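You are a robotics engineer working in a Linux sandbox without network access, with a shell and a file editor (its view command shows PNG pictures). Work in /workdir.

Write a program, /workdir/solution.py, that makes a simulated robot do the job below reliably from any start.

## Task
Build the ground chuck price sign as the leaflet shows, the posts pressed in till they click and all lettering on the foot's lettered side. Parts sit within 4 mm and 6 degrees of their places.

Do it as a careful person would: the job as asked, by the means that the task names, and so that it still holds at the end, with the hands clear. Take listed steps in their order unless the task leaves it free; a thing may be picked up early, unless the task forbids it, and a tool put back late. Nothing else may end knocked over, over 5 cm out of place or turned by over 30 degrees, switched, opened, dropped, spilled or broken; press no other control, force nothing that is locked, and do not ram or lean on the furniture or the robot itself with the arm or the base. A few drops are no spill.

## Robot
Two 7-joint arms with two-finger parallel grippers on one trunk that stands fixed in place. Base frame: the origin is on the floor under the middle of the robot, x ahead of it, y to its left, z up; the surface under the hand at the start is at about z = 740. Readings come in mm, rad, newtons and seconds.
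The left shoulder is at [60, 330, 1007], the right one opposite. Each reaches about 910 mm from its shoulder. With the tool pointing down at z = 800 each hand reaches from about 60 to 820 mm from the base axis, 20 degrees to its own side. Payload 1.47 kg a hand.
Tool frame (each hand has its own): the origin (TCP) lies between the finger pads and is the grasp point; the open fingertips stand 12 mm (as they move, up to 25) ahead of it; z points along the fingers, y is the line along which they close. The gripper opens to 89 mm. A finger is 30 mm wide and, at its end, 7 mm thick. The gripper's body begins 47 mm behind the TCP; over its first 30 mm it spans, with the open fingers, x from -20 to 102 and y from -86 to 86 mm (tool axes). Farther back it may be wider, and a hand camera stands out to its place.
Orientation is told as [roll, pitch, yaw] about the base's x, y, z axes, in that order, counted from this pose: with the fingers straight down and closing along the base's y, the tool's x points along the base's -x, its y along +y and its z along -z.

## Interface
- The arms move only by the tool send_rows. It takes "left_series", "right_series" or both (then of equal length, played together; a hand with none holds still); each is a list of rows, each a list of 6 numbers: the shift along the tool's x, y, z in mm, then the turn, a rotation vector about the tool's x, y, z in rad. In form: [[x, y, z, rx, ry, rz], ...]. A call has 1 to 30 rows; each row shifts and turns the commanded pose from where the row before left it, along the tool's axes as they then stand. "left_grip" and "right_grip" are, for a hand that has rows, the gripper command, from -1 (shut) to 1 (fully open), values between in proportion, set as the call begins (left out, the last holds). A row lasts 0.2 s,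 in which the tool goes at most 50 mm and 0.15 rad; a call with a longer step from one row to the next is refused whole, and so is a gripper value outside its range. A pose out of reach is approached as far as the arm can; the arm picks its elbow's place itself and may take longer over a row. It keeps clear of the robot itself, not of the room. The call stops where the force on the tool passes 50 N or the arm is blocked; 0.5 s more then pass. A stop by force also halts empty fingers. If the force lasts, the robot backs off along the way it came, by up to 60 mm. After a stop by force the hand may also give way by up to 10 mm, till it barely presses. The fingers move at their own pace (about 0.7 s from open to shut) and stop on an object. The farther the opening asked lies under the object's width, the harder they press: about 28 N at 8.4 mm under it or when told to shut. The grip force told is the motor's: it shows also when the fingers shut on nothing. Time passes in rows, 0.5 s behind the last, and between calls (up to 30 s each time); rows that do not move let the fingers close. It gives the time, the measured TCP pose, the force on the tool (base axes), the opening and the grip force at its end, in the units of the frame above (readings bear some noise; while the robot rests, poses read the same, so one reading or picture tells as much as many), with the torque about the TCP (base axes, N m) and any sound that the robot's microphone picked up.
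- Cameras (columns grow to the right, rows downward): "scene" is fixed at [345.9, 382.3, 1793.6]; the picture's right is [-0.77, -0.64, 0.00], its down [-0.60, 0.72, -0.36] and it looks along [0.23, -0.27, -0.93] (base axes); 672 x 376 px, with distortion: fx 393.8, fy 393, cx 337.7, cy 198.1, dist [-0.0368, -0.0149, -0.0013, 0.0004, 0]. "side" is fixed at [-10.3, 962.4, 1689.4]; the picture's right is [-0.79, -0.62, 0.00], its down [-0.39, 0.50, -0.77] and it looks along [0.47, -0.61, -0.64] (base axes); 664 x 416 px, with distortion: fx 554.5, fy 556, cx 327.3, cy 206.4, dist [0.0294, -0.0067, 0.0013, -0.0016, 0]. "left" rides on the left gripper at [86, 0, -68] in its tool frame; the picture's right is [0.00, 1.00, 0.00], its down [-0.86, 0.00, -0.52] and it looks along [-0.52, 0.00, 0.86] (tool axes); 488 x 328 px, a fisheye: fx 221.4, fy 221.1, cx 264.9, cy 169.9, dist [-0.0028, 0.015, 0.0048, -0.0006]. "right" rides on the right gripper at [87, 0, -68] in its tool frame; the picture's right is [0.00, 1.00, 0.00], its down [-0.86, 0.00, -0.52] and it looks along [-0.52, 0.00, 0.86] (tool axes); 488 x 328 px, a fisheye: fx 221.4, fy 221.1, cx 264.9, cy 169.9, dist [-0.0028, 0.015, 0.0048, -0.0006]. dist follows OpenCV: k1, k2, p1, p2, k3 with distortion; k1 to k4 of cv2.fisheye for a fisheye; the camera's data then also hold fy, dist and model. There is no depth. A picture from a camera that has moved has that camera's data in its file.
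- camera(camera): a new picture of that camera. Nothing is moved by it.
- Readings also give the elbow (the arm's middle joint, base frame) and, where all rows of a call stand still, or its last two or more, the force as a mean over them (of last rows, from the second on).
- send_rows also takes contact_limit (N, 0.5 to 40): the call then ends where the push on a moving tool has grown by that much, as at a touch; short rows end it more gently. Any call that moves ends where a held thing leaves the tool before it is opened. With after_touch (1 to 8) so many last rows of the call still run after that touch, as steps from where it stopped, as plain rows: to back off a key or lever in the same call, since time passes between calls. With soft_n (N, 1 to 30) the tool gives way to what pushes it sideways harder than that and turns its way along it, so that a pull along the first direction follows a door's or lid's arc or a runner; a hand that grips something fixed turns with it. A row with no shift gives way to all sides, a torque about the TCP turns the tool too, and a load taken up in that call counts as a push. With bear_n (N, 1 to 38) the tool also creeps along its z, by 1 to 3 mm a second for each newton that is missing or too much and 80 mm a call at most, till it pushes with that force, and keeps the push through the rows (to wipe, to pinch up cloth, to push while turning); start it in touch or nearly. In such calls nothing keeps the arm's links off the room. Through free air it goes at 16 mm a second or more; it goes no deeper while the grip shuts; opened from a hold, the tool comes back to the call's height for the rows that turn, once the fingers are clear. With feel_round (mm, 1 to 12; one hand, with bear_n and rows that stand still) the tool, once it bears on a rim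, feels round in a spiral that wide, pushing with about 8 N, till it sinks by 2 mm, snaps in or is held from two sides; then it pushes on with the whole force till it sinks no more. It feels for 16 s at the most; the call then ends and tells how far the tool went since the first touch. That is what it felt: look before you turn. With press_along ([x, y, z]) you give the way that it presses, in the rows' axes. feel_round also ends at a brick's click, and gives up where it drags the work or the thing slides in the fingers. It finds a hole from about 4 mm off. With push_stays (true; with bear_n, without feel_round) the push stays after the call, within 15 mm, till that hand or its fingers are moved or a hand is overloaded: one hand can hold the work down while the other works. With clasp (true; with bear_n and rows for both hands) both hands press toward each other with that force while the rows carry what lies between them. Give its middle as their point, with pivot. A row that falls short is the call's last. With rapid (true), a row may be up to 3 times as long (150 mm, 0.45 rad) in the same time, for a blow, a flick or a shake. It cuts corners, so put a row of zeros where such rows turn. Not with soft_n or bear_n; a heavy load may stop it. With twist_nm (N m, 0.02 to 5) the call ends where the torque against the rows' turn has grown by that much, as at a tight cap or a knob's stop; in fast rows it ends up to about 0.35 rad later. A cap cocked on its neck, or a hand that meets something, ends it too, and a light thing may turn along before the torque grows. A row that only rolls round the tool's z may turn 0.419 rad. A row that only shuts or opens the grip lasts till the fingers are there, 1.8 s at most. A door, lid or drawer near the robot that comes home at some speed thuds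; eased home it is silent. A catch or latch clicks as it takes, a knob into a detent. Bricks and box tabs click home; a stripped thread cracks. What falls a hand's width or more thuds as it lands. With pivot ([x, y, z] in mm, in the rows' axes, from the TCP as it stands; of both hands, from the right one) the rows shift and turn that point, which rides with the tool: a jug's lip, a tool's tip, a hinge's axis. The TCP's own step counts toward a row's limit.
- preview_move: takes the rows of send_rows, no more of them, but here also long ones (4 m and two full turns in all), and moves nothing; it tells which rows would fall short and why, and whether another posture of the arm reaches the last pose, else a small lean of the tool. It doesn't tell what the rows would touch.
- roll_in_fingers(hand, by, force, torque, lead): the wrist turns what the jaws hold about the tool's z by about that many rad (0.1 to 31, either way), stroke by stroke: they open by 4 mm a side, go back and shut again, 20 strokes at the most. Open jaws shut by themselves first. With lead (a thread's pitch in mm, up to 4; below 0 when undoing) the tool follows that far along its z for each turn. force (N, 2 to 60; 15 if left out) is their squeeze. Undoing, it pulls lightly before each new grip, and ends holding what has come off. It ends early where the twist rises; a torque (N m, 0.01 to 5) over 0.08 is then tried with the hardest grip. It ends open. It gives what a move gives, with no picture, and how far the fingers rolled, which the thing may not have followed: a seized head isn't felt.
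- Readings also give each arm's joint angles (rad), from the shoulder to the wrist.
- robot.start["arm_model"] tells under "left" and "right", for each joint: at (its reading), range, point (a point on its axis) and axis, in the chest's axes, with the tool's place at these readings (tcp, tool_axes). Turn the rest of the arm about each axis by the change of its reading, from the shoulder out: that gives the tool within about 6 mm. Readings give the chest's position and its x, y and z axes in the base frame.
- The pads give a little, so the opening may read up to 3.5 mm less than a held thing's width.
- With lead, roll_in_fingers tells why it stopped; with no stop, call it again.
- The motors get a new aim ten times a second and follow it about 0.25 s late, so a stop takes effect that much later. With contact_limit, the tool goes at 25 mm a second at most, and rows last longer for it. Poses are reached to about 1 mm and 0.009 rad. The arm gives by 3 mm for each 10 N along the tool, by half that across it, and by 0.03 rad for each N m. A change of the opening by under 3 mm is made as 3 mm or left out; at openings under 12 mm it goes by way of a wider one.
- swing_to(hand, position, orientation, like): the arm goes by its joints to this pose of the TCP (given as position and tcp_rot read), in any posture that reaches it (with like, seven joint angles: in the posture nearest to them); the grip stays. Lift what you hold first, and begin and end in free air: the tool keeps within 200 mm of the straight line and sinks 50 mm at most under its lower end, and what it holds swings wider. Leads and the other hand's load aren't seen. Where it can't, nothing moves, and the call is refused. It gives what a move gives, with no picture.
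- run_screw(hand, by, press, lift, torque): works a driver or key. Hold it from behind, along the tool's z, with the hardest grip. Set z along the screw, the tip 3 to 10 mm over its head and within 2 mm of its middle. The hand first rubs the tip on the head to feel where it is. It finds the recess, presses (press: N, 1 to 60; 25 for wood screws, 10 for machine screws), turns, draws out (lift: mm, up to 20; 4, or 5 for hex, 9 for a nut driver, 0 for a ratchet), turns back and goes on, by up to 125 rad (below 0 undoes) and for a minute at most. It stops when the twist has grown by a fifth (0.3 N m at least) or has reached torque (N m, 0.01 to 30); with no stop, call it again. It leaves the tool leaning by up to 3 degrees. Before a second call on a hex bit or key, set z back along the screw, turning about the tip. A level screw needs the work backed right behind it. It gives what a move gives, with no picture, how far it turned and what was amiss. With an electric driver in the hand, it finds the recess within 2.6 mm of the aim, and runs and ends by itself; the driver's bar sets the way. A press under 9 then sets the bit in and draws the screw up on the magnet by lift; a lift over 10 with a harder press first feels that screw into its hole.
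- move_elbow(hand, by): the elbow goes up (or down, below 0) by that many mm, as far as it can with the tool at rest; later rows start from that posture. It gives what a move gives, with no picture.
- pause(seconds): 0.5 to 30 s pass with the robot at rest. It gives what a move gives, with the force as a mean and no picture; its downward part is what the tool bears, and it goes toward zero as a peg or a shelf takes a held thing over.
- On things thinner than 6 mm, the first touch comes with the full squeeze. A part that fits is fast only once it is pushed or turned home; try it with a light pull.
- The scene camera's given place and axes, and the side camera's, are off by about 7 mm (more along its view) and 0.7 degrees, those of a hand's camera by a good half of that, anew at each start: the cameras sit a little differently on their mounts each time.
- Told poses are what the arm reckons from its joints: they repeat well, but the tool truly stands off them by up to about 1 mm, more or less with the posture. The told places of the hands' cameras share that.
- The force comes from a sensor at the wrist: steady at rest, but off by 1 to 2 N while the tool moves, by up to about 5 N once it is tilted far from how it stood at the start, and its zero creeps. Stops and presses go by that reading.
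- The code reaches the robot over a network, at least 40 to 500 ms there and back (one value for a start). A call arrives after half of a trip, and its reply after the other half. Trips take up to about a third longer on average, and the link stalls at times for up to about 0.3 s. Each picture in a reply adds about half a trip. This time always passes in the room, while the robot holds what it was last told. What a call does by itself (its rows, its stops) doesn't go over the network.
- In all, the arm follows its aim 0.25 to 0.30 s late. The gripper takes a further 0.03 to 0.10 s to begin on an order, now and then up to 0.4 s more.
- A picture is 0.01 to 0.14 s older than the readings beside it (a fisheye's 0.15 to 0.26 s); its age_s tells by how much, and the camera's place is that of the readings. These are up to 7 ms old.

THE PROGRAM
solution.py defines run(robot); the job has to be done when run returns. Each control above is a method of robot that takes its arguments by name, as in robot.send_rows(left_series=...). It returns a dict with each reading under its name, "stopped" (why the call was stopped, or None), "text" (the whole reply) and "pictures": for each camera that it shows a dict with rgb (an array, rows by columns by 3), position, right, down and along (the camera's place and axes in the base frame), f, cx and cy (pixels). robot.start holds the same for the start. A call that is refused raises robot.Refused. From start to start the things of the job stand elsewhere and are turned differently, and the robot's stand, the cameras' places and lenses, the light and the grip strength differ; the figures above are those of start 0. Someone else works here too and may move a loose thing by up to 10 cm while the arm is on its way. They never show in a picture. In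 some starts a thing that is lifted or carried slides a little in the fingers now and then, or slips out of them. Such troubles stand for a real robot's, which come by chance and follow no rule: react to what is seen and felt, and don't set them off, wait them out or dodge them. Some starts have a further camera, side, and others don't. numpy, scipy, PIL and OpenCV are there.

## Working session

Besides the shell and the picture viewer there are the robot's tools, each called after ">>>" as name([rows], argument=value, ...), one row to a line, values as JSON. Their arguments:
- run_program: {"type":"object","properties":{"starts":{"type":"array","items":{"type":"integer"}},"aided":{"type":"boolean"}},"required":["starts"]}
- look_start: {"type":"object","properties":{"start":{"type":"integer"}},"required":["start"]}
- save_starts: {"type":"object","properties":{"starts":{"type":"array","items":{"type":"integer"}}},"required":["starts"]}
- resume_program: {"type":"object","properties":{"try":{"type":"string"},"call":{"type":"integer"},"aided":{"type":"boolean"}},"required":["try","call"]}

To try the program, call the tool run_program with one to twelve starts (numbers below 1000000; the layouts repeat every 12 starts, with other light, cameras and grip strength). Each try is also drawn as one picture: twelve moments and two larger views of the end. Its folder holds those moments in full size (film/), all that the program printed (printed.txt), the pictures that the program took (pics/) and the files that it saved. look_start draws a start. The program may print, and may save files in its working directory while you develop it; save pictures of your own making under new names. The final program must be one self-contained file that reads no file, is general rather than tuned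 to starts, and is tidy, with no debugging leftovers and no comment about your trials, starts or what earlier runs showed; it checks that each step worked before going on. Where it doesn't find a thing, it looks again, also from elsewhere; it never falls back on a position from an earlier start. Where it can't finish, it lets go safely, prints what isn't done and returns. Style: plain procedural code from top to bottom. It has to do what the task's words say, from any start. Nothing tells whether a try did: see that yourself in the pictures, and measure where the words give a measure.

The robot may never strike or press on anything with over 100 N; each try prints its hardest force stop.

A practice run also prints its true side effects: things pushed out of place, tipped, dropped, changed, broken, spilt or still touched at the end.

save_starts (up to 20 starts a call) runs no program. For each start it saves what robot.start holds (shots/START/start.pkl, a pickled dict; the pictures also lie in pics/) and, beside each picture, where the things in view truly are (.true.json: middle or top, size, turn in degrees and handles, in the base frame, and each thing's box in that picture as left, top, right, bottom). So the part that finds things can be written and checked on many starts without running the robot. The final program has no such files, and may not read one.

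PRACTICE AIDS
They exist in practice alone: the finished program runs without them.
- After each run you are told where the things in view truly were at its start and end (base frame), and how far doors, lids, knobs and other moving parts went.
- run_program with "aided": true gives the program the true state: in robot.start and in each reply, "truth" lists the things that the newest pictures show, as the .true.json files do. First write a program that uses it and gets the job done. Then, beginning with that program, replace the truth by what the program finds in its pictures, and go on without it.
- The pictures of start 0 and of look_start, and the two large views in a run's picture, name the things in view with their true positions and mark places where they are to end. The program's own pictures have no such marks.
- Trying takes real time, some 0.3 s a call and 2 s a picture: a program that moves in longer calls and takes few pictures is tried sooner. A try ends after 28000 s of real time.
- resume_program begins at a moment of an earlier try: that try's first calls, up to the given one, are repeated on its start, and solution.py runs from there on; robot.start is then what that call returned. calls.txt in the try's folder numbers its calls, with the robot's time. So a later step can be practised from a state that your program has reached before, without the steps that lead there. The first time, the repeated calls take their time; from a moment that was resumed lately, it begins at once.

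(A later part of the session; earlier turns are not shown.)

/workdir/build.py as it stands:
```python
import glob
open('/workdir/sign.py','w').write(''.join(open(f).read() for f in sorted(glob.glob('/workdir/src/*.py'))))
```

```bash
cd /workdir && cat src/h_*.py
```

```text
# ---------------------------------------------------------------- handling parts

IN_FINGERS = (4, 1, 4, 0.015, 0.1, 0.015)  # how far a held part may be off, in the tool's axes
SIGN_DOUBT = (1.0, 1.0, 0.01, 1e-4, 1e-4, 0.005)
TOOL_DOUBT = (0.8, 0.004)


def creep(hand, goal, limit):
    """Moves slowly in a straight line and stops at a touch of `limit` newtons."""
    return straight(hand, goal, 5.0, contact_limit=limit)


def close_on(hand, item, grip, width):
    """Shuts the fingers, and tells whether they have found a part of that width."""
    set_gap(hand, 0)
    if width - 4.5 < gap_now(hand) < width + 2.5:
        S.held[hand] = Record(item=item, grip=grip, width=width, misses=0)
    return S.held[hand] is not None


def let_go(hand, spare=SPARE_GAP):
    width, S.held[hand] = S.held[hand].width, None
    set_gap(hand, width + spare)


def get_clear(hand):
    """Draws a hand back from whatever it is close to."""
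    tool, boxes, fixed = tool_now(hand), load_boxes(hand), surroundings(hand)
    if clearance(placed(tool, boxes), fixed) < 15:
        way = max((Z, -tool[:3, 2], unit(Z - tool[:3, 2])),
                  key=lambda w: clearance(placed(pose(np.outer((10, 25, 60), w)) @ tool, boxes), fixed).sum())
        creep(hand, pose(60 * way) @ tool, 12)


def touch_top(item, point, way=0 * Z):
    """Sets shut fingertips down on a part, with room to go on along a way; returns that hand, or None."""
    headings = np.arctan2(item.T[1, 0], item.T[0, 0]) + np.arange(8) * np.pi / 4
    options = []
    for hand in HANDS:
        outward = unit((point - S.arm[hand].points[1]) * [1, 1, 0])
        leans = np.repeat([0 * Z] + [angle * pose(turn=aside * Z)[:3, :3] @ np.cross(outward, Z)
                                     for angle, aside in product((0.2, 0.35, 0.5, 0.65), (0, -0.8, 0.8, np.pi))], 8, axis=0)
        tools = pose(point, leans) @ pose(turn=np.outer(np.resize(headings, len(leans)), Z)) @ POINTING_DOWN @ pose(-tip(0) * Z)
        coming, going = (postures(hand, tools, line, hand_boxes(0), obstacles(item), 1) for line in (40 * Z, way))
        cost = coming.cost + going.cost + 12 * norm(leans, axis=1) + effort(hand, coming.outer)
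        options += [(cost[k], hand, tools[k], coming.outer[k]) for k in cheapest(cost, 1)]
    if not options:
        return None
    _, hand, tool, posture = min(options, key=lambda option: option[0])
    set_gap(hand, 0)
    travel(hand, posture)
    straight(hand, pose(40 * Z) @ tool)
    creep(hand, pose(-5 * Z) @ tool, 4)
    return hand


def bearing_down(hand, force):
    return {'bear_n': force, 'press_along': (-tool_now(hand)[2, :3]).tolist()}


def lift_off(hand):
    """Takes a hand up from a press. The second move takes up what the arm had given under the load."""
    above = pose(40 * Z) @ tool_now(hand)
    straight(hand, above, 20)
    straight(hand, above)


def drag(item):
    """Draws a part that no grip fits on into open room, with the fingertips on its top."""
    boxes, fixed, middle = boxes_of([item]), boxes_of(others_than(item)), put(item.T, item.shape.boxes[0][:3, 3])[0]
    column = middle + np.arange(100)[:, None] * Z
    top = column[distance_to(column, boxes).min(1) > 0][0]
    ways = np.array([length * np.array([np.cos(a), np.sin(a), 0]) for length in (20, 45, 80, 130) for a in np.arange(24) * np.pi / 12])
    room = clearance(placed(pose(ways[:, None] * np.linspace(0, 1, 7)[:, None] + Z), boxes), fixed, 35)
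    jammed = np.maximum(0, np.minimum(room[:, 0], 0) - room.min(1))
    cost = 4 * jammed - room[:, -1] + norm(ways, axis=1) / 10 + np.maximum(0, abs(middle[0] + ways[:, 0] - 520) - 170)
    ways = ways[cheapest(cost, 24)]
    helpful = (way for way in ways if can_pick(item, pose(way) @ item.T, obstacles(item)))
    for way in chain(helpful, ways):
        if hand := touch_top(item, top, way):
            shift(hand, way, 6, **bearing_down(hand, 6))
            lift_off(hand)
            item.T, S.views = pose(way) @ item.T, []
            return
    raise Setback(f'no hand can reach the {item.kind}')


def pick_up(item, plan):
    """Takes a resting part and lifts it."""
    hand, grip, rise = plan.hand, S.grips[item.kind].T[plan.index], rise_for(item) * Z
    set_gap(hand, plan.width + plan.spare)
    travel(hand, plan.posture)
    seen = best_fit(look(hand), [thing(item.kind, item.T)], others_than(item), (2, 2, 0.01, 1e-4, 1e-4, 0.01))
    if seen.seen > 12 and (seen.quality < 0.25 or norm(middle_of(seen) - middle_of(item)) > 5):
        raise Setback(f'the {item.kind} has moved')
    item.home, S.views = about_middle(seen, pose(turn=plan.skew * Z)), []
    goal = item.home @ grip
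    straight(hand, pose(rise) @ goal)
    creep(hand, goal, 6)
    if norm(step_between(tool_now(hand), goal)[:3]) > 3 or not close_on(hand, item, grip, plan.width):
        set_gap(hand, plan.width + plan.spare)
        shift(hand, rise)
        raise Setback(f'the {hand} hand missed the {item.kind}')
    S.held[hand].grip = inv(item.home) @ tool_now(hand)
    if creep(hand, pose(rise) @ goal, 20):
        raise Setback(f'the {item.kind} caught on something')


def measure_held(hand, views):
    """Finds how a part sits in the fingers, in which it may have slid a little, or a lot."""
    held, tool = S.held[hand], tool_now(hand)
    pads = pose((tip(held.width) - 8) * Z)
    little = [np.eye(4)] + [T for s in (1, -1) for T in (pose(7 * s * X), pose(7 * s * Z), pose(turn=0.15 * s * Y))]
    a_lot = [pose([x, 0, z], a * Y) for x, z, a in product((0, -12, 12, -24, 24), (0, -12, 12), (0, -0.25, 0.25, -0.5, 0.5))]
    for slides, least in ((little, 0.38), (a_lot, 0.25)):
        best = best_fit(views, [thing(held.item.kind, tool @ pads @ slide @ inv(pads) @ inv(held.grip)) for slide in slides],
                        others_than(held.item), IN_FINGERS, (8, 5, 3, 2, 2), tool)
        if best.quality > least:
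            held.item.T, held.grip = best.T, inv(best.T) @ tool
            break
    return best.quality


def show(hand):
    """Holds a part's lettered face before the other hand's camera, and reads it."""
    held, item = S.held[hand], S.held[hand].item
    toward = unit(np.array([-0.1, -np.sign(S.arm[hand].points[1, 1]), 0.3]))
    T = meeting_poses(item)
    cost = unhandiness(hand, T @ held.grip) ** 2 + 3 * (1 + T[:, :3, 1] @ toward)
    k = cheapest(cost, 80)
    rated = postures(hand, T[k] @ held.grip, 0 * Z, load_boxes(hand), obstacles(), 35)
    held.misses += 1
    for n in cheapest(rated.cost + cost[k] + effort(hand, rated.inner), 12)[held.misses - 1::3]:
        travel(hand, rated.inner[n])
        if view_of([OTHER[hand]], face_points(item), -item.T[:3, 1], 0.5, (170, 230)):
            break
    views = look(*HANDS)
    measure_held(hand, views)
    read_lettering(item, views)
    if item.sign:
        held.misses = 0


def hand_over(giver, plan):
    """Passes the held part to the other hand."""
    held, taker = S.held[giver], OTHER[giver]
    item = held.item
    set_gap(taker, plan.width + SPARE_GAP)
    travel(giver, plan.giving)
    travel(taker, plan.taking, make_way=False)
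    measure_held(giver, look(*HANDS))
    if room_for_two(held.grip, held.width, Record(T=plan.grip[None], width=np.array([plan.width])))[0] < 1:
        raise Setback(f'the {item.kind} has slid in the fingers')
    goal = item.T @ plan.grip
    straight(taker, goal @ pose(-RISE * Z))
    creep(taker, goal, 5)
    if norm(step_between(tool_now(taker), goal)[:3]) > 4 or not close_on(taker, item, plan.grip, plan.width):
        set_gap(taker, plan.width + SPARE_GAP)
        straight(taker, goal @ pose(-RISE * Z))
        held.misses += 1
        raise Setback(f'the {taker} hand missed the {item.kind}')
    let_go(giver)
    straight(giver, tool_now(giver) @ pose(-60 * Z))


def lay_down(hand, at_home):
    """Lays the held part on a free spot within easy reach, or back where it was."""
    held, item = S.held[hand], S.held[hand].item
    rests = np.array([resting(item.kind, rest @ flip, TABLE) for rest in (ON_FACE, ON_SIDE, UPRIGHT) for flip in (UPRIGHT, FACING_AWAY)])
    rests = rests[(rests @ held.grip)[:, 2, 2] < -0.3]
    spots = np.array([pose([x, y, 0], a * Z) for x, y, a in product((380, 440, 500), range(-400, 401, 50), np.arange(8) * np.pi / 4)])
    T = np.concatenate([item.home[None], (spots[:, None] @ rests).reshape(-1, 4, 4)])
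    middles = put(T, item.shape.middle)[:, 0]
    room = clearance(placed(T, item.shape.boxes), obstacles()[len(ROOM):], 70)
    cost = np.where(room > 20, abs(middles - [440, 0, TABLE]) @ [0.004, 0.002, 0.2] - room / 25, np.inf)
    cost[0] = -10 if at_home else 10
    k = np.union1d(cheapest(cost, 200), [0])
    rated = postures(hand, T[k] @ held.grip, RISE * Z, finger_room(held.width, 8), obstacles(), -1.5)
    for n in cheapest(rated.cost + cost[k], 1):
        travel(hand, rated.outer[n])
        creep(hand, pose(-3 * Z) @ T[k[n]] @ held.grip, 4)
        break
    else:
        creep(hand, pose((TABLE - tool_now(hand)[2, 3]) * Z) @ tool_now(hand), 4)
    let_go(hand, 8)
    shift(hand, RISE * Z)
    item.T, S.views = on_the_table(item, item.T) if item.T[2, 3] < TABLE else item.T, []


def measure_sign(views):
    """Fits the sign, as far as it is built, to the views; returns how well it fits."""
    fit(views, [(S.sign, SIGN_DOUBT)], S.things, (5, 4, 3, 2, 2), TOOL_DOUBT)
    return sum(t.quality * t.seen for t in S.sign) / (sum(t.seen for t in S.sign) + 1e-6)


def seated_pose(seat, height):
    return S.foot.T @ pose(height * Z) @ seat


def height_over(item, seat):
    return (inv(S.foot.T @ seat) @ item.T)[2, 3]


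def take_aim(hand, plan):
    """Measures the sign and the held part with both cameras, and checks that the plan still holds."""
    views = look(*HANDS)
    if measure_sign(views) < 0.2:
        forget(S.foot)
        raise Setback('the sign is not where it was')
    measure_held(hand, views)
    slide = step_between(plan.grip, S.held[hand].grip)
    if norm(slide[:3]) > 6 or norm(slide[3:]) > 0.12:
        raise Setback(f'the {S.held[hand].item.kind} has slid in the fingers')


def sign_front():
    """The level direction from the sign toward the robot."""
    return -S.foot.T[:3, 1] * np.sign(S.foot.T[0, 1])


def watch(hand, item, plan):
    """Brings the free hand's camera to where it sees the part enter its seat, across the sight of the other camera."""
    held, entry = S.held[hand], seated_pose(plan.seat, SEATS[item.kind][1] + 3)
    half = item.shape.boxes[0][4, :3]
    points = put(entry, np.array(list(product((-half[0], half[0]), (-half[1] - 4, half[1] + 4), (0, 12)))))
    lowered = np.concatenate([np.concatenate([link_boxes(hand, q[None])[0], placed(forward(hand, q[None])[0][0], load_boxes(hand))])
                              for q in (plan.inner, (plan.inner + plan.outer) / 2)])
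    screens = np.concatenate([obstacles(), link_boxes(hand, plan.outer[None])[0], placed(entry @ held.grip, hand_boxes(held.width))])
    distances = (170, 260) if half[0] < 60 else (220, 300)
    along, front = S.foot.T[:3, 0], sign_front()
    along = along * np.sign(along @ S.arm[OTHER[hand]].points[1])
    sights = [(2 * along + front + Z, 0.55), (-2 * along + front + Z, 0.55)] * int(abs(held.grip[0, 1]) > 0.5)
    return any(view_of([OTHER[hand]], points, facing, cone, distances, extra=lowered, screens=screens)
               for facing, cone in sights + [(2 * front + Z, 0.7), (front + Z, 1.2)])


def put_in(hand, plan):
    """Lowers the held part into its seat and lets it go there."""
    held, item = S.held[hand], S.held[hand].item
    entry = SEATS[item.kind][1]

    def tool_at(height, offset=(0, 0)):
        return seated_pose(pose([*offset, 0]) @ plan.seat, height) @ held.grip

    S.placing, S.clicks = Record(item=item, seat=plan.seat), 0
    travel(hand, plan.outer)
    watch(hand, item, plan)
    take_aim(hand, plan)
    straight(hand, tool_at(arrival(item.kind)), 20)
    for offset in ((0, 0), (0, 0), (0, 1.5), (0, -1.5), (1.8, 0), (-1.8, 0)):
        creep(hand, tool_at(entry + 8), 8)
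        take_aim(hand, plan)
        creep(hand, tool_at(entry + 6, offset), 8)
        creep(hand, tool_at(-6, offset), 8)
        if height_over(item, plan.seat) < 4.5:
            break
        straight(hand, pose((entry + 8 - height_over(item, plan.seat)) * Z) @ tool_now(hand), 15)
    else:
        straight(hand, tool_at(arrival(item.kind)), 20)
        held.misses += 1
        raise Setback(f'the {item.kind} did not go in')
    let_go(hand, plan.spare)
    shift(hand, arrival(item.kind) * Z, 25)


def views_of_sign(points):
    """Views of a piece of the sign from the robot's side, one from the left and one from the right."""
    views = []
    for hand in HANDS:
        park(hand)
    for side in (1, -1):
        hand = view_of(nearest_hands(points.mean(0)), points, 2.5 * sign_front() + Z + side * S.foot.T[:3, 0], 0.5, (190, 280))
        views += look(hand) if hand else []
    return views


def seen_at_seat(item, seat, views, heights):
    """The best match for a part at one of these heights over its seat, and whether that is in the seat."""
    measure_sign(views)
    best = best_fit(views, [thing(item.kind, seated_pose(seat, height)) for height in heights], others_than(item),
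                    (1.5, 1.5, 2, 0.02, 0.04, 0.02))
    error = step_between(seated_pose(seat, 0), best.T)
    return best, best.quality > 0.3 and norm(error[:3]) < 3.5 and norm(error[3:]) < 0.08


def check_seat(item, seat):
    """Adds a part that has left the hand over the sign to the sign, if it is seen in its seat."""
    item.T, S.things, S.placing = seated_pose(seat, 0), others_than(item) + [item], None
    on_the_way = range(0, SEATS[item.kind][1] + 8, 6)
    best, is_seated = seen_at_seat(item, seat, look(*HANDS), on_the_way)
    if not is_seated:
        views = views_of_sign(corners(boxes_of([item])[:1]) + 15 * sign_front())
        best, is_seated = seen_at_seat(item, seat, views, on_the_way)
    if not is_seated:
        item.T = best.T
        if best.quality < 0.45:
            forget(item)
        raise Setback(f'the {item.kind} is not in its seat')
    item.T = seated_pose(seat, 0)
    S.sign.append(item)
    S.unpressed = item if item.kind == 'post' and not S.clicks else None


def press_home(post):
    """Presses on a post's top with shut fingers until it clicks."""
    hand = touch_top(post, put(post.T, post.shape.size * Z)[0])
    if hand is None:
        raise Setback('no hand can press the post')
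    for force in (20, 29, 38, 38):
        if not S.clicks:
            act('send_rows', **{hand + '_series': [[0.0] * 6] * 10}, **bearing_down(hand, force))
    lift_off(hand)
    if not S.clicks:
        post.tried.append(('press', hand))
        if sum(what == 'press' for what, _ in post.tried) < 3:
            raise Setback('the post did not click')
        print('Not sure: a post was pressed as hard as the hand may, but no click was heard.')
    S.unpressed = None
```

```bash
cd /workdir && cat src/f_*.py && sed -n '/^def likeness/,$p' src/g_*.py
```

```text
# ---------------------------------------------------------------- choosing grips and viewpoints

SPARE_GAP = 14.0  # how much wider than a part the fingers open round it
RISE = 70.0  # how far over a resting part a hand stops to look, and how far it lifts it
# Ways to come at a part: spare opening, skew, room left round the hand, and what that costs.
APPROACHES = ((SPARE_GAP, 0, 1, 0), (7, 0, 1, 0.6), (12, 0.14, 0.5, 3.5), (12, -0.14, 0.5, 3.5), (7, 0, -1, 4.5))
MEETING = np.array([400.0, 0, 960])
# Each part's height in the finished sign, and how far it goes down in touch with its neighbours to get there.
SEATS = {'post': (14, 22), 'rail': (36, 139), 'tile': (46, 12), 'panel': (110, 65), 'bar': (163, 12), 'flag': (182, 11)}


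def list_grips(kind):
    """All sensible grips on a kind of part: tool poses in the part's frame, widths and costs."""
    pad = np.array(list(product(np.arange(-14, 15, 2.0), [0], np.arange(-37, 0, 2.0))))
    solid, grips = SHAPES[kind], []
    for block, axes in GRIP_BLOCKS[kind]:
        for axis, turn, sign, tilt in product(axes, (1, 2), (-1, 1), np.radians([0, 10, -10, 20, -20, 32, -32, 45, -45, 58, -58])):
            closing, inward = np.eye(3)[axis], sign * np.eye(3)[(axis + turn) % 3]
            along = np.cross(closing, inward)
            width, depth, length = 2 * abs(np.array([closing, inward, along])) @ block[4, :3]
            tilted = axes_pose((0, 0, 0), along, closing, inward) @ pose(turn=tilt * Y)
            points = put(tilted, pad)
            bites = [depth - 1.6] if depth < 13 else [b for b in (13, 17, 23, 32, 42) if b < depth - 1]
            offsets = np.unique(np.linspace(-1, 1, 7 if length > 100 else 5) * np.clip(length / 2 - 12, 0, 66))
            for bite, offset in product(bites, offsets):
                sunk = bite - np.cos(tilt) - 15 * abs(np.sin(tilt))
                touching = points[points @ inward + sunk + np.cos(tilt) > 0]
                tip_at = block[:3, 3] + (sunk + np.cos(tilt) - depth / 2) * inward + (offset - touching.mean(0) @ along) * along
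                area = 4 * np.sum(distance_to(points + tip_at, block[None]) < 0)
                lever = abs((tip_at + touching.mean(0) - solid.middle)[0]) * (kind != 'tile')
                cost = 2.5 * max(0, 1 - area / 450) ** 2 + 0.6 * abs(tilt) + lever / 60 + 0.4 * (axis != 1)
                for side in (np.eye(4), FACING_AWAY):
                    grips.append((pose(tip_at) @ tilted @ side @ pose(-tip(width) * Z), width, cost if area > 50 else np.inf))
    T, width, cost = map(np.array, zip(*grips))
    for w in np.unique(width):
        cost[(width == w) & (clearance(placed(T, hand_boxes(w)[6:]), solid.boxes) < 3)] = np.inf
    good = np.isfinite(cost)
    return Record(T=T[good], width=width[good], cost=cost[good])


def finger_room(width, spare=SPARE_GAP):
    """The space a hand takes while it closes on a part, or opens from it."""
    return np.concatenate([hand_boxes(min(OPEN, width + spare)), hand_boxes(width)[:2]])


def rate_grips(hand, grips, T, rise, fixed, spare=SPARE_GAP, margin=1.0):
    """Costs and postures for taking or leaving a part at pose T, straight from above, by each of the grips."""
    tools = T @ grips.T
    out = Record(cost=np.full(len(tools), np.inf), inner=np.zeros((len(tools), 7)), outer=np.zeros((len(tools), 7)))
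    for width in np.unique(grips.width):
        k = np.flatnonzero((grips.width == width) & (tools[:, 2, 2] < -0.4))
        rated = postures(hand, tools[k], rise * Z, finger_room(width, spare), fixed, margin)
        out.cost[k], out.inner[k], out.outer[k] = rated.cost + grips.cost[k], rated.inner, rated.outer
    return out


def arrival(kind):
    """How far over its seat a part arrives."""
    return {'tile': 82, 'rail': 165}.get(kind, SEATS[kind][1] + 40)


def seats_of(item, x):
    """The poses that count as seated at a place along the sign, in the foot's frame."""
    seat = pose([x, 0, SEATS[item.kind][0]])
    return [seat] if item.shape.text else [seat, seat @ FACING_AWAY]


def seating_costs(hand, item, x, grips):
    """For each grip, what it costs to seat the part with it."""
    return np.min([rate_grips(hand, grips, S.foot.T @ seat, arrival(item.kind), obstacles(item)).cost
                   for seat in seats_of(item, x)], 0)


def plan_seating(hand, x):
    """How the hand can seat the part it holds, as it holds it, or None."""
    held, options = S.held[hand], []
    grip = Record(T=held.grip[None], width=np.array([held.width]), cost=np.zeros(1))
    for seat, (spare, margin) in product(seats_of(held.item, x), ((SPARE_GAP, 1.0), (8, -1.5))):
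        rated = rate_grips(hand, grip, S.foot.T @ seat, arrival(held.item.kind), obstacles(), spare, margin)
        options.append(Record(cost=rated.cost[0] + 2 * (margin < 0) + effort(hand, rated.outer[0]), seat=seat, spare=spare,
                              grip=held.grip, inner=rated.inner[0], outer=rated.outer[0]))
    return min((o for o in options if np.isfinite(o.cost)), key=lambda o: o.cost, default=None)


def some_of(grips, k):
    return Record(T=grips.T[k], width=grips.width[k], cost=grips.cost[k])


def cheapest(cost, most):
    k = np.argsort(cost)[:most]
    return k[np.isfinite(cost[k])]


def room_for_two(grip, width, others):
    """How clear a second hand, at each of the other grips, keeps of a hand at this grip while one comes and one goes."""
    def swept(T, w):
        return np.concatenate([placed(T @ pose(-back * Z), finger_room(w)) for back in (0, 35)], -3)
    room = np.zeros(len(others.T))
    for w in np.unique(others.width):
        room[others.width == w] = clearance(swept(others.T[others.width == w], w), swept(grip, width), 12)
    return room


def handover_costs(grip, width, takers, taker_costs):
    room = room_for_two(grip, width, takers)
    return np.where(room > 3.5, taker_costs + 1.5 * (1 - room / 12) ** 2, np.inf)


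def can_pick(item, T, fixed):
    return any(np.isfinite(rate_grips(hand, S.grips[item.kind], T, RISE, fixed, 10).cost).any() for hand in HANDS)


def rise_for(item):
    """How far a part has to go straight up to be free."""
    in_sign = clearance(boxes_of([item]), boxes_of(S.sign[1:])) < 5
    return max(RISE, S.foot.T[2, 3] + 195 - item.T[2, 3]) if in_sign else RISE


def plan_pick(item, places):
    """The best hand and grip to pick up a part that is to go to one of these places along the sign. Seating it with
    the same grip is best, handing it over next best, and laying it down for another grip the last resort.
    Where room is short, the fingers open less, or close askew and so turn the part."""
    grips, options = S.grips[item.kind], []
    hides_sign = (abs(grips.T[:, 1, 1]) > 0.9) * (item.kind == 'tile' and not item.sign)
    seating = {hand: [seating_costs(hand, item, x, grips) for x in places] for hand in HANDS}
    for (spare, skew, margin, extra), hand in product(APPROACHES, HANDS):
        if any(option.cost < 7 * extra for option in options):
            break
        skewed = about_middle(item, pose(turn=skew * Z))
        picking = rate_grips(hand, grips, skewed, rise_for(item), obstacles(item), spare, margin)
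        own = picking.cost + effort(hand, picking.outer) + extra + 30 * hides_sign
        np.add.at(own, [k for h, k in item.tried if h == hand], 1.0)
        onward = np.minimum(np.max(seating[hand], 0), 20.0)
        takers = [cheapest(cost, 60) for cost in seating[OTHER[hand]]]
        for k in cheapest(own, 70) if all(map(len, takers)) else ():
            if own[k] + 4 < min([(own + onward).min()] + [option.cost for option in options]):
                onward[k] = min(onward[k], 4 + max(
                    handover_costs(grips.T[k], grips.width[k], some_of(grips, t), cost[t]).min()
                    for t, cost in zip(takers, seating[OTHER[hand]])))
        options += [Record(cost=own[k] + onward[k], hand=hand, index=k, width=grips.width[k], spare=spare, skew=skew,
                           posture=picking.outer[k]) for k in cheapest(own + onward, 1)]
    return min(options, key=lambda o: o.cost, default=None)


def meeting_poses(item, count=1500):
    """Poses in all orientations for a part in the free air between the arms."""
    turns = Rotation.random(count, random_state=1).as_rotvec()
    places = MEETING + np.random.default_rng(1).uniform(-1, 1, (count, 3)) * [50, 70, 30]
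    return pose(places, turns) @ pose(-item.shape.middle)


def unhandiness(hand, tools):
    """How far tools point from down, ahead and toward the other arm."""
    handy = unit(np.array([0.45, -0.7 * np.sign(S.arm[hand].points[1, 1]), -0.55]))
    return 1 - tools[..., :3, 2] @ handy


def effort(hand, q):
    return 0.12 * norm(q - posture_now(hand), axis=-1)


def plan_handover(giver, x):
    """Where the hands meet, and the grip by which the other hand takes the part to seat it."""
    held, taker = S.held[giver], OTHER[giver]
    grips, fixed = S.grips[held.item.kind], obstacles()
    cost = seating_costs(taker, held.item, x, grips)
    k = cheapest(cost, 200)
    cost = handover_costs(held.grip, held.width, some_of(grips, k), cost[k])
    meetings = meeting_poses(held.item)
    for index in k[cheapest(cost, 6)]:
        grip, width = grips.T[index], grips.width[index]
        T = meetings[cheapest(unhandiness(giver, meetings @ held.grip) ** 2 + unhandiness(taker, meetings @ grip) ** 2, 120)]
        giving, taking = (postures(hand, T @ g, -back * (T @ g)[:, :3, 2], hand_boxes(OPEN), fixed, 35)
                          for hand, g, back in ((giver, held.grip, 60), (taker, grip, RISE)))
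        for n in cheapest(giving.cost + taking.cost + effort(giver, giving.inner) + effort(taker, taking.outer), 40):
            arms = link_boxes(giver, giving.inner[[n]]), link_boxes(taker, taking.inner[[n]])
            if clearance(arms[0], arms[1][0]) > 25 and clearance(placed(T[n], held.item.shape.boxes), fixed) > 25:
                return Record(grip=grip, width=width, giving=giving.inner[n], taking=taking.outer[n])
    return None


def viewpoints(point, facing, cone, distances):
    """Tool poses whose camera looks at a point from within a cone round a direction, with a cost for each."""
    rng = np.random.default_rng(2)
    out = unit(rng.normal(size=(8000, 3)))
    out = out[out @ facing > np.cos(cone)][:240]
    distance = rng.uniform(*distances, len(out))
    across = unit(np.cross(rng.normal(size=out.shape) * 0.45 + unit(Z + X), -out))
    tools = pose(point + distance[:, None] * out)
    tools[:, :3, :3] = np.stack([np.cross(across, -out), across, -out], -1)
    tools = tools @ pose(turn=0.36 * Y) @ pose(-MOUNT[:3, 3])
    return tools, distance / 120 + 3 * (1 - out @ facing)


def plan_view(hand, points, facing, cone, distances, extra=np.zeros((0, 5, 4)), screens=None):
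    """The way to the best posture from which a hand's camera sees these points, or None."""
    tools, cost = viewpoints(points.mean(0), unit(facing), cone, distances)
    fixed = surroundings(hand)
    rated = postures(hand, tools, 0 * Z, load_boxes(hand), np.concatenate([fixed, extra]), 30)
    cost = cost + rated.cost + effort(hand, rated.inner)
    for k in np.flatnonzero(np.isfinite(cost)):
        in_the_way = np.concatenate([fixed if screens is None else screens, placed(tools[k], load_boxes(hand))])
        hidden = blocked((tools[k] @ MOUNT)[:3, 3], points, in_the_way).mean()
        cost[k] += 6 * hidden if hidden < 0.7 else np.inf
    return next(filter(None, (find_path(hand, rated.inner[k], fixed) for k in cheapest(cost, 5))), None)
def likeness(face, rows, dark_to_light='.+#'):
    """How well a face's marks match a drawing, at the best of small shifts."""
    shown = np.isfinite(face.brightness)

    def marks(picture):
        fine, broad = (ndimage.gaussian_filter(np.where(shown, picture, 0), blur)[shown]
                       / ndimage.gaussian_filter(1.0 * shown, blur)[shown] for blur in (1, 6))
        return unit(fine - broad)

    drawn = cv2.resize(np.array([[dark_to_light.index(c) for c in row] for row in rows], float), shown.shape[::-1])
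    seen = marks(np.exp(face.brightness))
    return max(seen @ marks(ndimage.shift(drawn, by, order=0, mode='nearest')) for by in product(range(-2, 3), repeat=2))


def read_glyph(face):
    """The sign on a tile's face, or None if it is not plain to read."""
    scores = [likeness(face, TILE_ART.split()[k::len(TILE_SIGNS)], '#+.') for k in range(len(TILE_SIGNS))]
    second, best = np.sort(scores)[-2:]
    return TILE_SIGNS[np.argmax(scores)] if best > 0.75 and 1 - best < 0.75 * (1 - second) else None


def head_over_heels(item):
    return pose(item.shape.middle, np.pi * Y) @ pose(-item.shape.middle)


def turn_frame(item, half_turn):
    """Notes that a thing lies the other way round than was thought."""
    item.T, item.home = item.T @ half_turn, item.home @ half_turn
    for held in S.held.values():
        if held and held.item is item:
            held.grip = half_turn @ held.grip


def read_lettering(item, views):
    """Learns what the views tell about which face of a thing is lettered, which way up, and with what."""
    faces = [best_face(views, item, T) for T in (item.T, item.T @ FACING_AWAY)]
    if not any(faces):
        return
    front, back = (np.nanstd(strokes(face)) if face else INKED[item.kind] for face in faces)
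    if back > front:
        turn_frame(item, FACING_AWAY)
        item.sign = None
    item.sided, face = True, faces[int(back > front)]
    if item.sign or face is None or max(front, back) < INKED[item.kind]:
        return
    if item.kind == 'tile':
        item.sign = read_glyph(face)
    elif item.kind in LINE_ART:
        rows = LINE_ART[item.kind].split()
        upright = likeness(face, rows)
        inverted = likeness(face, [row[::-1] for row in rows[::-1]]) if item.kind != 'flag' else 0
        if max(upright, inverted) > 0.55:
            turn_frame(item, UPRIGHT if upright > inverted else head_over_heels(item))
            item.sign = item.kind
    else:
        item.sign = item.kind


# ---------------------------------------------------------------- looking round

# Where a hand takes pictures of the table: how far ahead and to its own side, how far it turns inward and leans ahead.
STATIONS = (((400, 0, 0, 0), (400, 260, 0, 0), (420, 500, 0, 0), (620, 490, 0, 0), (620, 260, 0, 0), (620, 50, 0, 0),
             (680, 70, 0, 0.45), (700, 330, 0, 0.45)),
            ((470, 130, 0.5, 0), (640, 160, 1.3, 0), (700, 400, 1.0, 0.3), (520, 600, 0.8, 0.2), (330, 380, 0.3, 0)),
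            ((330, 60, -0.6, 0), (560, 30, -1.2, 0.2), (560, 330, -0.7, 0.3), (600, 480, 2.0, 0), (560, 150, 2.4, 0)))
# How many things of each kind to look for; kinds that look alike are sought together.
STOCK = ({'leaflet': 1}, {'panel': 1}, {'spare panel': 1}, {'flag': 1}, {'tile': 12}, {'bar': 1, 'rail': 1},
         {'tile holder': 2, 'post holder': 1})


def look(*hands):
    """Fresh views from the cameras of these hands."""
    act('pause', seconds=0.5)
    robot = np.concatenate([arm_boxes(hand, loaded=False) for hand in HANDS])
    return [make_view(hand, S.robot.camera(camera=hand)['pictures'][hand], tool_now(hand), robot) for hand in hands]


def tour():
    """Views of the table from high up, by one free hand after the other; each tour takes other stations."""
    views = []
    for hand in [hand for hand in HANDS if not S.held[hand]]:
        side = np.sign(S.arm[hand].points[1, 1])
        park(OTHER[hand])
        set_gap(hand, OPEN)
        tools = np.array([pose([x, side * y, 1010], -side * turn * Z) @ pose(turn=(0.09 - lean) * Y) @ POINTING_DOWN
                          for x, y, turn, lean in STATIONS[S.tours % len(STATIONS)]])
        q, reached = inverse(hand, tools)
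        for posture in q[reached]:
            if path := find_path(hand, posture, surroundings(hand)):
                follow(hand, path)
                views += look(hand)
        park(hand)
    S.tours += 1
    return views


def of_kind(*kinds):
    return [t for t in S.things if t.kind in kinds]


def is_built_in(item):
    return any(item is part for part in S.sign)


def is_held(item):
    return any(held and held.item is item for held in S.held.values())


def loose(kind):
    return [t for t in of_kind(kind) if not is_built_in(t)]


def others_than(item):
    return [t for t in S.things if t is not item]


def is_still_there(item, views):
    views = best_views(views, item)
    if not views:
        return True
    same = best_fit(views, [thing(item.kind, item.T)], others_than(item), ON_TABLE, (2, 2))
    return same.seen < 12 or same.quality > 0.6 * min(item.quality, 0.6) and norm(middle_of(same) - middle_of(item)) < 4


def add_holder(item, views):
    """If an upright panel or flag stands in a holder, notes the holder and sets the part in its middle."""
    kind = item.kind.split()[-1] + ' holder'
    holder = best_fit(best_views(views, item), [holder_under(item, kind)], S.things, ON_TABLE, (8, 5, 3, 2, 2))
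    if holder.quality > 0.3:
        item.T = holder.T @ pose(RESTS[item.kind][0][1] * Z)
        S.things += [holder] if has_room(holder, S.things) else []


def move_sign(foot_pose):
    for part in S.sign[::-1]:
        part.T = foot_pose @ inv(S.foot.T) @ part.T


def take_stock(views):
    """Brings the list of things up to date with these views; returns the space that they show."""
    S.things = [t for t in S.things if is_built_in(t) or is_held(t) or is_still_there(t, views)]
    space = scan(views, WHOLE_TABLE)
    if not is_still_there(S.foot, views):
        foot = find(space, ['foot'], [t for t in S.things if not is_built_in(t)], 0.3)
        if foot:
            move_sign(foot.T if foot.T[:3, 0] @ S.foot.T[:3, 0] > 0 else foot.T @ FACING_AWAY)
    for counts in STOCK:
        while (kinds := [kind for kind in counts if len(of_kind(kind)) < counts[kind]]) and (
                item := find(space, kinds, S.things, 0 if 'leaflet' in counts else 0.38)):
            S.things.append(item)
            if item.kind == 'leaflet' and item.T[0, 1] < 0:
                item.T = item.T @ FACING_AWAY
            if item.kind in ('panel', 'spare panel', 'flag') and item.T[2, 2] > 0.9:
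                add_holder(item, views)
    for holder in of_kind('post holder') if len(of_kind('post')) < 2 else ():
        for post in posts_in(holder, views, S.things)[:2]:
            if post.quality > 0.28 and len(of_kind('post')) < 2 and has_room(post, of_kind('post')):
                S.things.append(post)
    while len(of_kind('post')) < 2 and (item := find(space, ['post'], S.things, 0.4)):
        S.things.append(item)
    return space


def first_look():
    """Learns how the cameras sit and see, and finds the foot and everything else."""
    S.views += tour()
    for hand in HANDS:
        own = [view for view in S.views if view.hand == hand]
        S.mount[hand] = find_mount(own, gap_now(hand))
        S.table_colour[hand] = table_colour(own)
    for view in S.views:
        view.labels = None
    S.foot = find(scan(S.views, WHOLE_TABLE), ['foot'], [], 0.15)
    if not S.foot:
        raise Setback('the foot was not found')
    true_up_mounts(S.views, S.foot)
    S.things, S.sign = [S.foot], [S.foot]
    take_stock(S.views)


def search(kind):
    """Looks over the table anew; if that shows no further part of the given kind, also for one that lies askew."""
    S.views = S.views[-20:] + tour()
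    known = loose(kind)
    space, S.missing = take_stock(S.views), None
    if kind in RESTS and all(any(t is k for k in known) for t in loose(kind)):
        S.things += filter(None, [find(space, [kind], S.things, 0.3, askew=True)])


def face_points(item):
    half, low, high = item.shape.text
    return put(item.T, np.array(list(product((-half, 0, half), [-item.shape.boxes[0][4, 1] - 1], (low, high)))))


def view_of(hands, points, facing, cone, distances=(190, 300), **options):
    """Takes the first of these hands that can see the points to a viewpoint, and returns that hand."""
    for hand in hands:
        path = plan_view(hand, points, facing, cone, distances, **options)
        if path:
            follow(hand, path)
            return hand
    return None


def on_the_table(item, T):
    """A pose lowered or raised till the thing touches the table."""
    return pose((TABLE - put(T, corners(item.shape.boxes))[:, 2].min()) * Z) @ T


def settle(item, views):
    """Fits a resting thing to close views, also moved, turned about or leaning; returns how well it fits."""
    others = others_than(item)
    holders = [t for t in others if 'holder' in t.kind and distance_to(item.T[:3, 3], boxes_of([t]))[0] < 0]
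    if holders and stands_raised(item):
        fit(views, [([item, holders[0]], (1.5, 1.5, 0.01, 1e-4, 1e-4, 0.02))], others, (5, 3, 2, 2))
        best = best_fit(views, [thing(item.kind, item.T)], others, (1, 1, 0.01, 0.005, 0.005, 0.005))
    else:
        poses = [about_middle(item, pose(turn=a * Z)) for a in (0, 0.12, -0.12)]
        poses += [item.T @ head_over_heels(item)] * (item.kind not in ('foot', 'panel') and not item.sign)
        around = middle_of(item)[:2] + np.array([[-1], [1]]) * (item.shape.size.max() / 2 + 110)
        poses += [rival.T for rival in [find(scan(views, around), [item.kind], others)] if rival]
        best = best_fit(views, [thing(item.kind, T) for T in poses], others, ON_TABLE, (8, 5, 3, 2, 2))
        leans = [about_middle(best, pose(turn=best.T[:3, :3] @ (a * axis))) for a in (0.25, -0.25)
                 for axis in (X, Y, Z) if abs(best.T[2, :3] @ axis) < 0.7]
        leaning = best_fit(views, [thing(item.kind, T) for T in [best.T] + [on_the_table(best, T) for T in leans]],
                           others, ANYHOW, (8, 5, 3, 2, 2))
        if leaning.quality > 1.15 * best.quality + 0.03:
            best = leaning
            best.T = max(best.T, on_the_table(best, best.T), key=lambda T: T[2, 3])
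    if best.quality > 0.3:
        if norm(step_between(item.T, best.T)[3:]) > 0.5:
            item.sign, item.sided = None, False
        item.T, item.quality = best.T, best.quality
    return best.quality


def forget(item, views=()):
    """Notes that a thing is not where it was, and that older views of the table no longer hold."""
    S.things = S.things if item is S.foot else others_than(item)
    S.views, S.tours, S.missing = list(views), 0, item.kind


def nearest_hands(point):
    return sorted(HANDS, key=lambda hand: norm(S.arm[hand].points[1] - point))


def examine(item):
    """Looks closely at a resting thing until its pose is certain, and reads it if a camera can get to its face."""
    middle = middle_of(item)
    hands = nearest_hands(middle)
    toward = unit((S.arm[hands[0]].points[1] - middle) * [1, 1, 0])
    if item.shape.text and abs(item.T[2, 1]) < 0.5:
        toward = item.T[:3, 1] * np.sign(item.T[:3, 1] @ toward)
    top = corners(boxes_of([item])[:1])
    top = top[top[:, 2] >= middle[2]] + 2 * Z
    views, quality = [], 0.0
    for turn in (0.7, -0.7, 0, 1.6, -1.6, np.pi):
        hand = view_of(hands, top, Z + pose(turn=turn * Z)[:3, :3] @ toward, 0.4)
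        views += look(hand) if hand else []
        if hand and len(views) > 1:
            quality = settle(item, views)
            if quality > 0.45 or quality < 0.3 and len(views) > 2:
                break
    if quality < 0.3 and len(views) > 1:
        forget(item, views)
        raise Setback(f'the {item.kind} is not where it was')
    if norm(middle_of(item) - middle) > 30:
        S.views = []
        raise Setback(f'the {item.kind} has moved')
    if item.shape.text:
        if not item.sided and item.T[:3, 1] @ (toward + Z) > 0:
            turn_frame(item, FACING_AWAY)
        read_lettering(item, views)
        for _ in range(2):
            if item.sign or item.T[2, 1] > 0.5:
                break
            hand = view_of(hands, face_points(item), 0.6 * Z - item.T[:3, 1], 0.45, (165, 240))
            read_lettering(item, look(hand) if hand else [])
```

```bash
cd /workdir && python build.py && python tmp/lint.py && cat solution.py && cat lgs && ls runs | tail -8
```

```text
unused []
S unset set() lines 1984 longest 139
import sys
sys.path.insert(0,'/workdir')
from wrap import run
#!/bin/bash
# summary log with line numbers: lgs run regex-from count
./lg $1 | cat -n | sed -E 's/^ +//; s/\t/ /' | grep -v -E "^[0-9]+ +(@ view|#)|truth sign foot|measure_sign|< watch|< (put_in|pick_up|show|hand_over|lay_down|examine|check_seat|press_home) None" | sed -E 's/ cpu[0-9.]+//; s/([0-9]{3})\.[0-9]*/\1/g' | awk -v r="$2" '$0~r{p=1} p' | head -${3:-40} | cut -c1-${W:-150}
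012_start1
012_start2
013_start2
013_start3
013_start4
013_start5
014_start2
014_start3
```

>>> run_program(starts=[3,24,28,29], aided=true)

```text
start 3: the program ran to its end; ended at 1632 s after 860 calls; force stops 0; side effects: none; picture: runs/015_start3/film.png
truly, at the start (base frame, mm): price rail middle [693.0, 395.0, 751.0], turned 101.0 degrees; dollar tile middle [423.0, -86.0, 746.0], turned 120.0 degrees; figure three tile middle [383.0, -342.0, 746.0], turned -72.0 degrees; point tile middle [815.0, -1.0, 746.0], turned -48.0 degrees; figure nine tile middle [457.0, 52.0, 746.0], turned 122.0 degrees; figure eight tile middle [631.0, -562.0, 746.0], turned 102.0 degrees; ground chuck panel middle [607.0, 333.0, 774.0], turned -83.0 degrees; cross bar middle [754.0, 362.0, 755.0], turned -91.0 degrees; offer flag middle [718.0, 12.0, 777.0], turned -100.0 degrees; grooved post middle [726.0, -179.0, 828.0], turned -75.0 degrees; grooved post middle [741.0, -237.0, 828.0], turned -75.0 degrees; ground round panel middle [508.0, 330.0, 774.0], turned -90.0 degrees; panel holder middle [508.0, 330.0, 748.0], turned -90.0 degrees; panel holder middle [607.0, 333.0, 748.0], turned -83.0 degrees; figure four tile middle [528.0, -298.0, 781.0], turned -90.0 degrees; tile holder middle [528.0, -330.0, 750.0], turned -90.0 degrees
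truly, at the end (base frame, mm): price rail middle [608.0, 0.0, 787.0], turned -90.0 degrees; dollar tile middle [608.0, 78.0, 818.0], turned -90.0 degrees; figure three tile middle [609.0, 39.0, 818.0], turned -90.0 degrees; point tile middle [609.0, 0.0, 818.0], turned -90.0 degrees; figure nine tile middle [608.0, -39.0, 818.0], turned -90.0 degrees; figure eight tile middle [608.0, -78.0, 818.0], turned -90.0 degrees; ground chuck panel middle [608.0, -1.0, 876.0], turned -90.0 degrees; cross bar middle [608.0, 0.0, 918.0], turned -90.0 degrees; offer flag middle [608.0, 0.0, 949.0], turned -90.0 degrees; grooved post middle [608.0, 115.0, 835.0], turned 90.0 degrees; grooved post middle [608.0, -115.0, 835.0], turned -90.0 degrees; figure six tile middle [528.0, -426.0, 780.0], turned -90.0 degrees; ground round panel middle [508.0, 330.0, 774.0], turned -90.0 degrees; panel holder middle [508.0, 330.0, 748.0], turned -90.0 degrees; figure four tile middle [528.0, -298.0, 781.0], turned -90.0 degrees; tile holder middle [528.0, -330.0, 750.0], turned -90.0 degrees
Setback: the left hand missed the tile.
Setback: the tile has moved.
The sign is built.
calls 860 pics 164 real 1506 cpu 136 built 12

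start 24: the program ran to its end; ended at 1249 s after 750 calls; force stops 0; side effects: none; picture: runs/015_start24/film.png
truly, at the start (base frame, mm): price rail middle [663.0, 366.0, 751.0], turned 91.0 degrees; dollar tile middle [381.0, -215.0, 746.0], turned 12.0 degrees; figure three tile middle [586.0, -316.0, 746.0], turned -175.0 degrees; point tile middle [588.0, -197.0, 772.0], turned -106.0 degrees; figure nine tile middle [710.0, 24.0, 746.0], turned -95.0 degrees; figure eight tile middle [730.0, -96.0, 746.0], turned 175.0 degrees; ground chuck panel middle [594.0, 387.0, 774.0], turned -87.0 degrees; cross bar middle [733.0, 433.0, 755.0], turned -88.0 degrees; offer flag middle [725.0, 142.0, 777.0], turned -111.0 degrees; grooved post middle [817.0, -51.0, 828.0], turned -82.0 degrees; grooved post middle [825.0, -110.0, 828.0], turned -82.0 degrees; figure four tile middle [528.0, -198.0, 781.0], turned -90.0 degrees; figure seven tile middle [633.0, -198.0, 781.0], turned -90.0 degrees; tile holder middle [528.0, -230.0, 750.0], turned -90.0 degrees; tile holder middle [633.0, -230.0, 750.0], turned -90.0 degrees; figure six tile middle [528.0, -326.0, 780.0], turned -90.0 degrees
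truly, at the end (base frame, mm): price rail middle [608.0, 100.0, 787.0], turned -90.0 degrees; dollar tile middle [609.0, 179.0, 818.0], turned -90.0 degrees; figure three tile middle [609.0, 139.0, 818.0], turned -91.0 degrees; point tile middle [609.0, 101.0, 818.0], turned -90.0 degrees; figure nine tile middle [609.0, 61.0, 818.0], turned -91.0 degrees; figure eight tile middle [609.0, 22.0, 818.0], turned -90.0 degrees; ground chuck panel middle [608.0, 101.0, 876.0], turned -90.0 degrees; cross bar middle [608.0, 101.0, 918.0], turned -90.0 degrees; offer flag middle [608.0, 101.0, 949.0], turned -90.0 degrees; grooved post middle [608.0, 215.0, 835.0], turned -90.0 degrees; grooved post middle [608.0, -15.0, 835.0], turned -90.0 degrees; ground round panel middle [508.0, 430.0, 774.0], turned -90.0 degrees; panel holder middle [508.0, 430.0, 748.0], turned -90.0 degrees; figure six tile middle [528.0, -326.0, 780.0], turned -90.0 degrees; panel holder middle [593.0, 387.0, 748.0], turned -87.0 degrees
Setback: the post has slid in the fingers.
Not sure: not seen in its seat: rail, flag.
calls 750 pics 149 real 1203 cpu 97 built 12

start 28: the program ran to its end; ended at 1853 s after 1256 calls; force stops 0; side effects: none; picture: runs/015_start28/film.png
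truly, at the start (base frame, mm): price rail middle [652.0, 280.0, 751.0], turned -94.0 degrees; dollar tile middle [426.0, -289.0, 746.0], turned 7.0 degrees; figure three tile middle [588.0, -310.0, 772.0], turned 51.0 degrees; point tile middle [566.0, -520.0, 746.0], turned 126.0 degrees; figure nine tile middle [849.0, -278.0, 746.0], turned -128.0 degrees; figure eight tile middle [330.0, -70.0, 746.0], turned -44.0 degrees; ground chuck panel middle [583.0, 282.0, 774.0], turned -87.0 degrees; cross bar middle [730.0, 313.0, 755.0], turned -92.0 degrees; offer flag middle [724.0, 78.0, 777.0], turned -112.0 degrees; grooved post middle [720.0, -252.0, 828.0], turned -94.0 degrees; grooved post middle [716.0, -312.0, 828.0], turned -94.0 degrees; figure four tile middle [528.0, -298.0, 781.0], turned -90.0 degrees; ground round panel middle [508.0, 330.0, 774.0], turned -90.0 degrees; tile holder middle [528.0, -330.0, 750.0], turned -90.0 degrees; figure seven tile middle [633.0, -298.0, 781.0], turned -90.0 degrees; panel holder middle [508.0, 330.0, 748.0], turned -90.0 degrees
truly, at the end (base frame, mm): price rail middle [608.0, -1.0, 787.0], turned -90.0 degrees; dollar tile middle [609.0, 78.0, 818.0], turned -89.0 degrees; figure three tile middle [609.0, 39.0, 818.0], turned -90.0 degrees; point tile middle [608.0, -1.0, 818.0], turned -91.0 degrees; figure nine tile middle [609.0, -39.0, 818.0], turned -90.0 degrees; figure eight tile middle [609.0, -79.0, 818.0], turned -90.0 degrees; ground chuck panel middle [608.0, -1.0, 876.0], turned -90.0 degrees; cross bar middle [608.0, 0.0, 918.0], turned -90.0 degrees; offer flag middle [608.0, 0.0, 949.0], turned -90.0 degrees; grooved post middle [608.0, 115.0, 835.0], turned -90.0 degrees; grooved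 post middle [608.0, -115.0, 835.0], turned -90.0 degrees; figure six tile middle [528.0, -426.0, 780.0], turned -90.0 degrees; ground round panel middle [508.0, 330.0, 774.0], turned -90.0 degrees; panel holder middle [508.0, 330.0, 748.0], turned -90.0 degrees; figure four tile middle [528.0, -298.0, 781.0], turned -90.0 degrees; tile holder middle [528.0, -330.0, 750.0], turned -90.0 degrees
Setback: the post did not go in.
Setback: the post has slid in the fingers.
Setback: the post did not go in.
Setback: the post has moved.
Setback: no hand can reach the post.
Setback: no hand can reach the post.
Setback: no hand can reach the post.
Setback: the post is not where it was.
Setback: the post has slid in the fingers.
Setback: the tile slipped out of the left hand.
Setback: the tile is not in its seat.
Setback: the tile slipped out of the right hand.
The sign is built.
calls 1256 pics 265 real 1776 cpu 131 built 12

start 29: the program ran to its end; ended at 1417 s after 750 calls; force stops 0; side effects: none; picture: runs/015_start29/film.png
truly, at the start (base frame, mm): price rail middle [681.0, 385.0, 751.0], turned -87.0 degrees; dollar tile middle [633.0, -62.0, 746.0], turned -95.0 degrees; figure three tile middle [404.0, -212.0, 746.0], turned 6.0 degrees; point tile middle [461.0, 53.0, 746.0], turned -63.0 degrees; figure nine tile middle [688.0, -413.0, 746.0], turned 162.0 degrees; figure eight tile middle [413.0, -95.0, 746.0], turned -167.0 degrees; ground chuck panel middle [596.0, 446.0, 774.0], turned -82.0 degrees; cross bar middle [740.0, 425.0, 755.0], turned -95.0 degrees; offer flag middle [724.0, 174.0, 777.0], turned -87.0 degrees; grooved post middle [845.0, -14.0, 828.0], turned -93.0 degrees; grooved post middle [842.0, -74.0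, 828.0], turned -93.0 degrees; figure four tile middle [528.0, -198.0, 781.0], turned -90.0 degrees; tile holder middle [528.0, -230.0, 750.0], turned -90.0 degrees; figure seven tile middle [633.0, -198.0, 781.0], turned -90.0 degrees; figure six tile middle [528.0, -326.0, 780.0], turned -90.0 degrees; tile holder middle [633.0, -230.0, 750.0], turned -90.0 degrees
truly, at the end (base frame, mm): price rail middle [608.0, 100.0, 787.0], turned -90.0 degrees; dollar tile middle [609.0, 178.0, 818.0], turned -90.0 degrees; figure three tile middle [609.0, 140.0, 818.0], turned -90.0 degrees; point tile middle [609.0, 100.0, 818.0], turned -90.0 degrees; figure nine tile middle [609.0, 61.0, 818.0], turned -90.0 degrees; figure eight tile middle [609.0, 22.0, 818.0], turned -90.0 degrees; ground chuck panel middle [608.0, 99.0, 876.0], turned -90.0 degrees; cross bar middle [608.0, 101.0, 918.0], turned -90.0 degrees; offer flag middle [608.0, 101.0, 949.0], turned -90.0 degrees; grooved post middle [608.0, 215.0, 835.0], turned -90.0 degrees; grooved post middle [608.0, -15.0, 835.0], turned -90.0 degrees; ground round panel middle [508.0, 430.0, 774.0], turned -90.0 degrees; panel holder middle [508.0, 430.0, 748.0], turned -90.0 degrees; figure six tile middle [528.0, -326.0, 780.0], turned -90.0 degrees; panel holder middle [596.0, 446.0, 748.0], turned -82.0 degrees
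Setback: the left hand missed the tile.
Setback: the flag has slid in the fingers.
Not sure: not seen in its seat: rail.
calls 750 pics 150 real 1348 cpu 116 built 12
```

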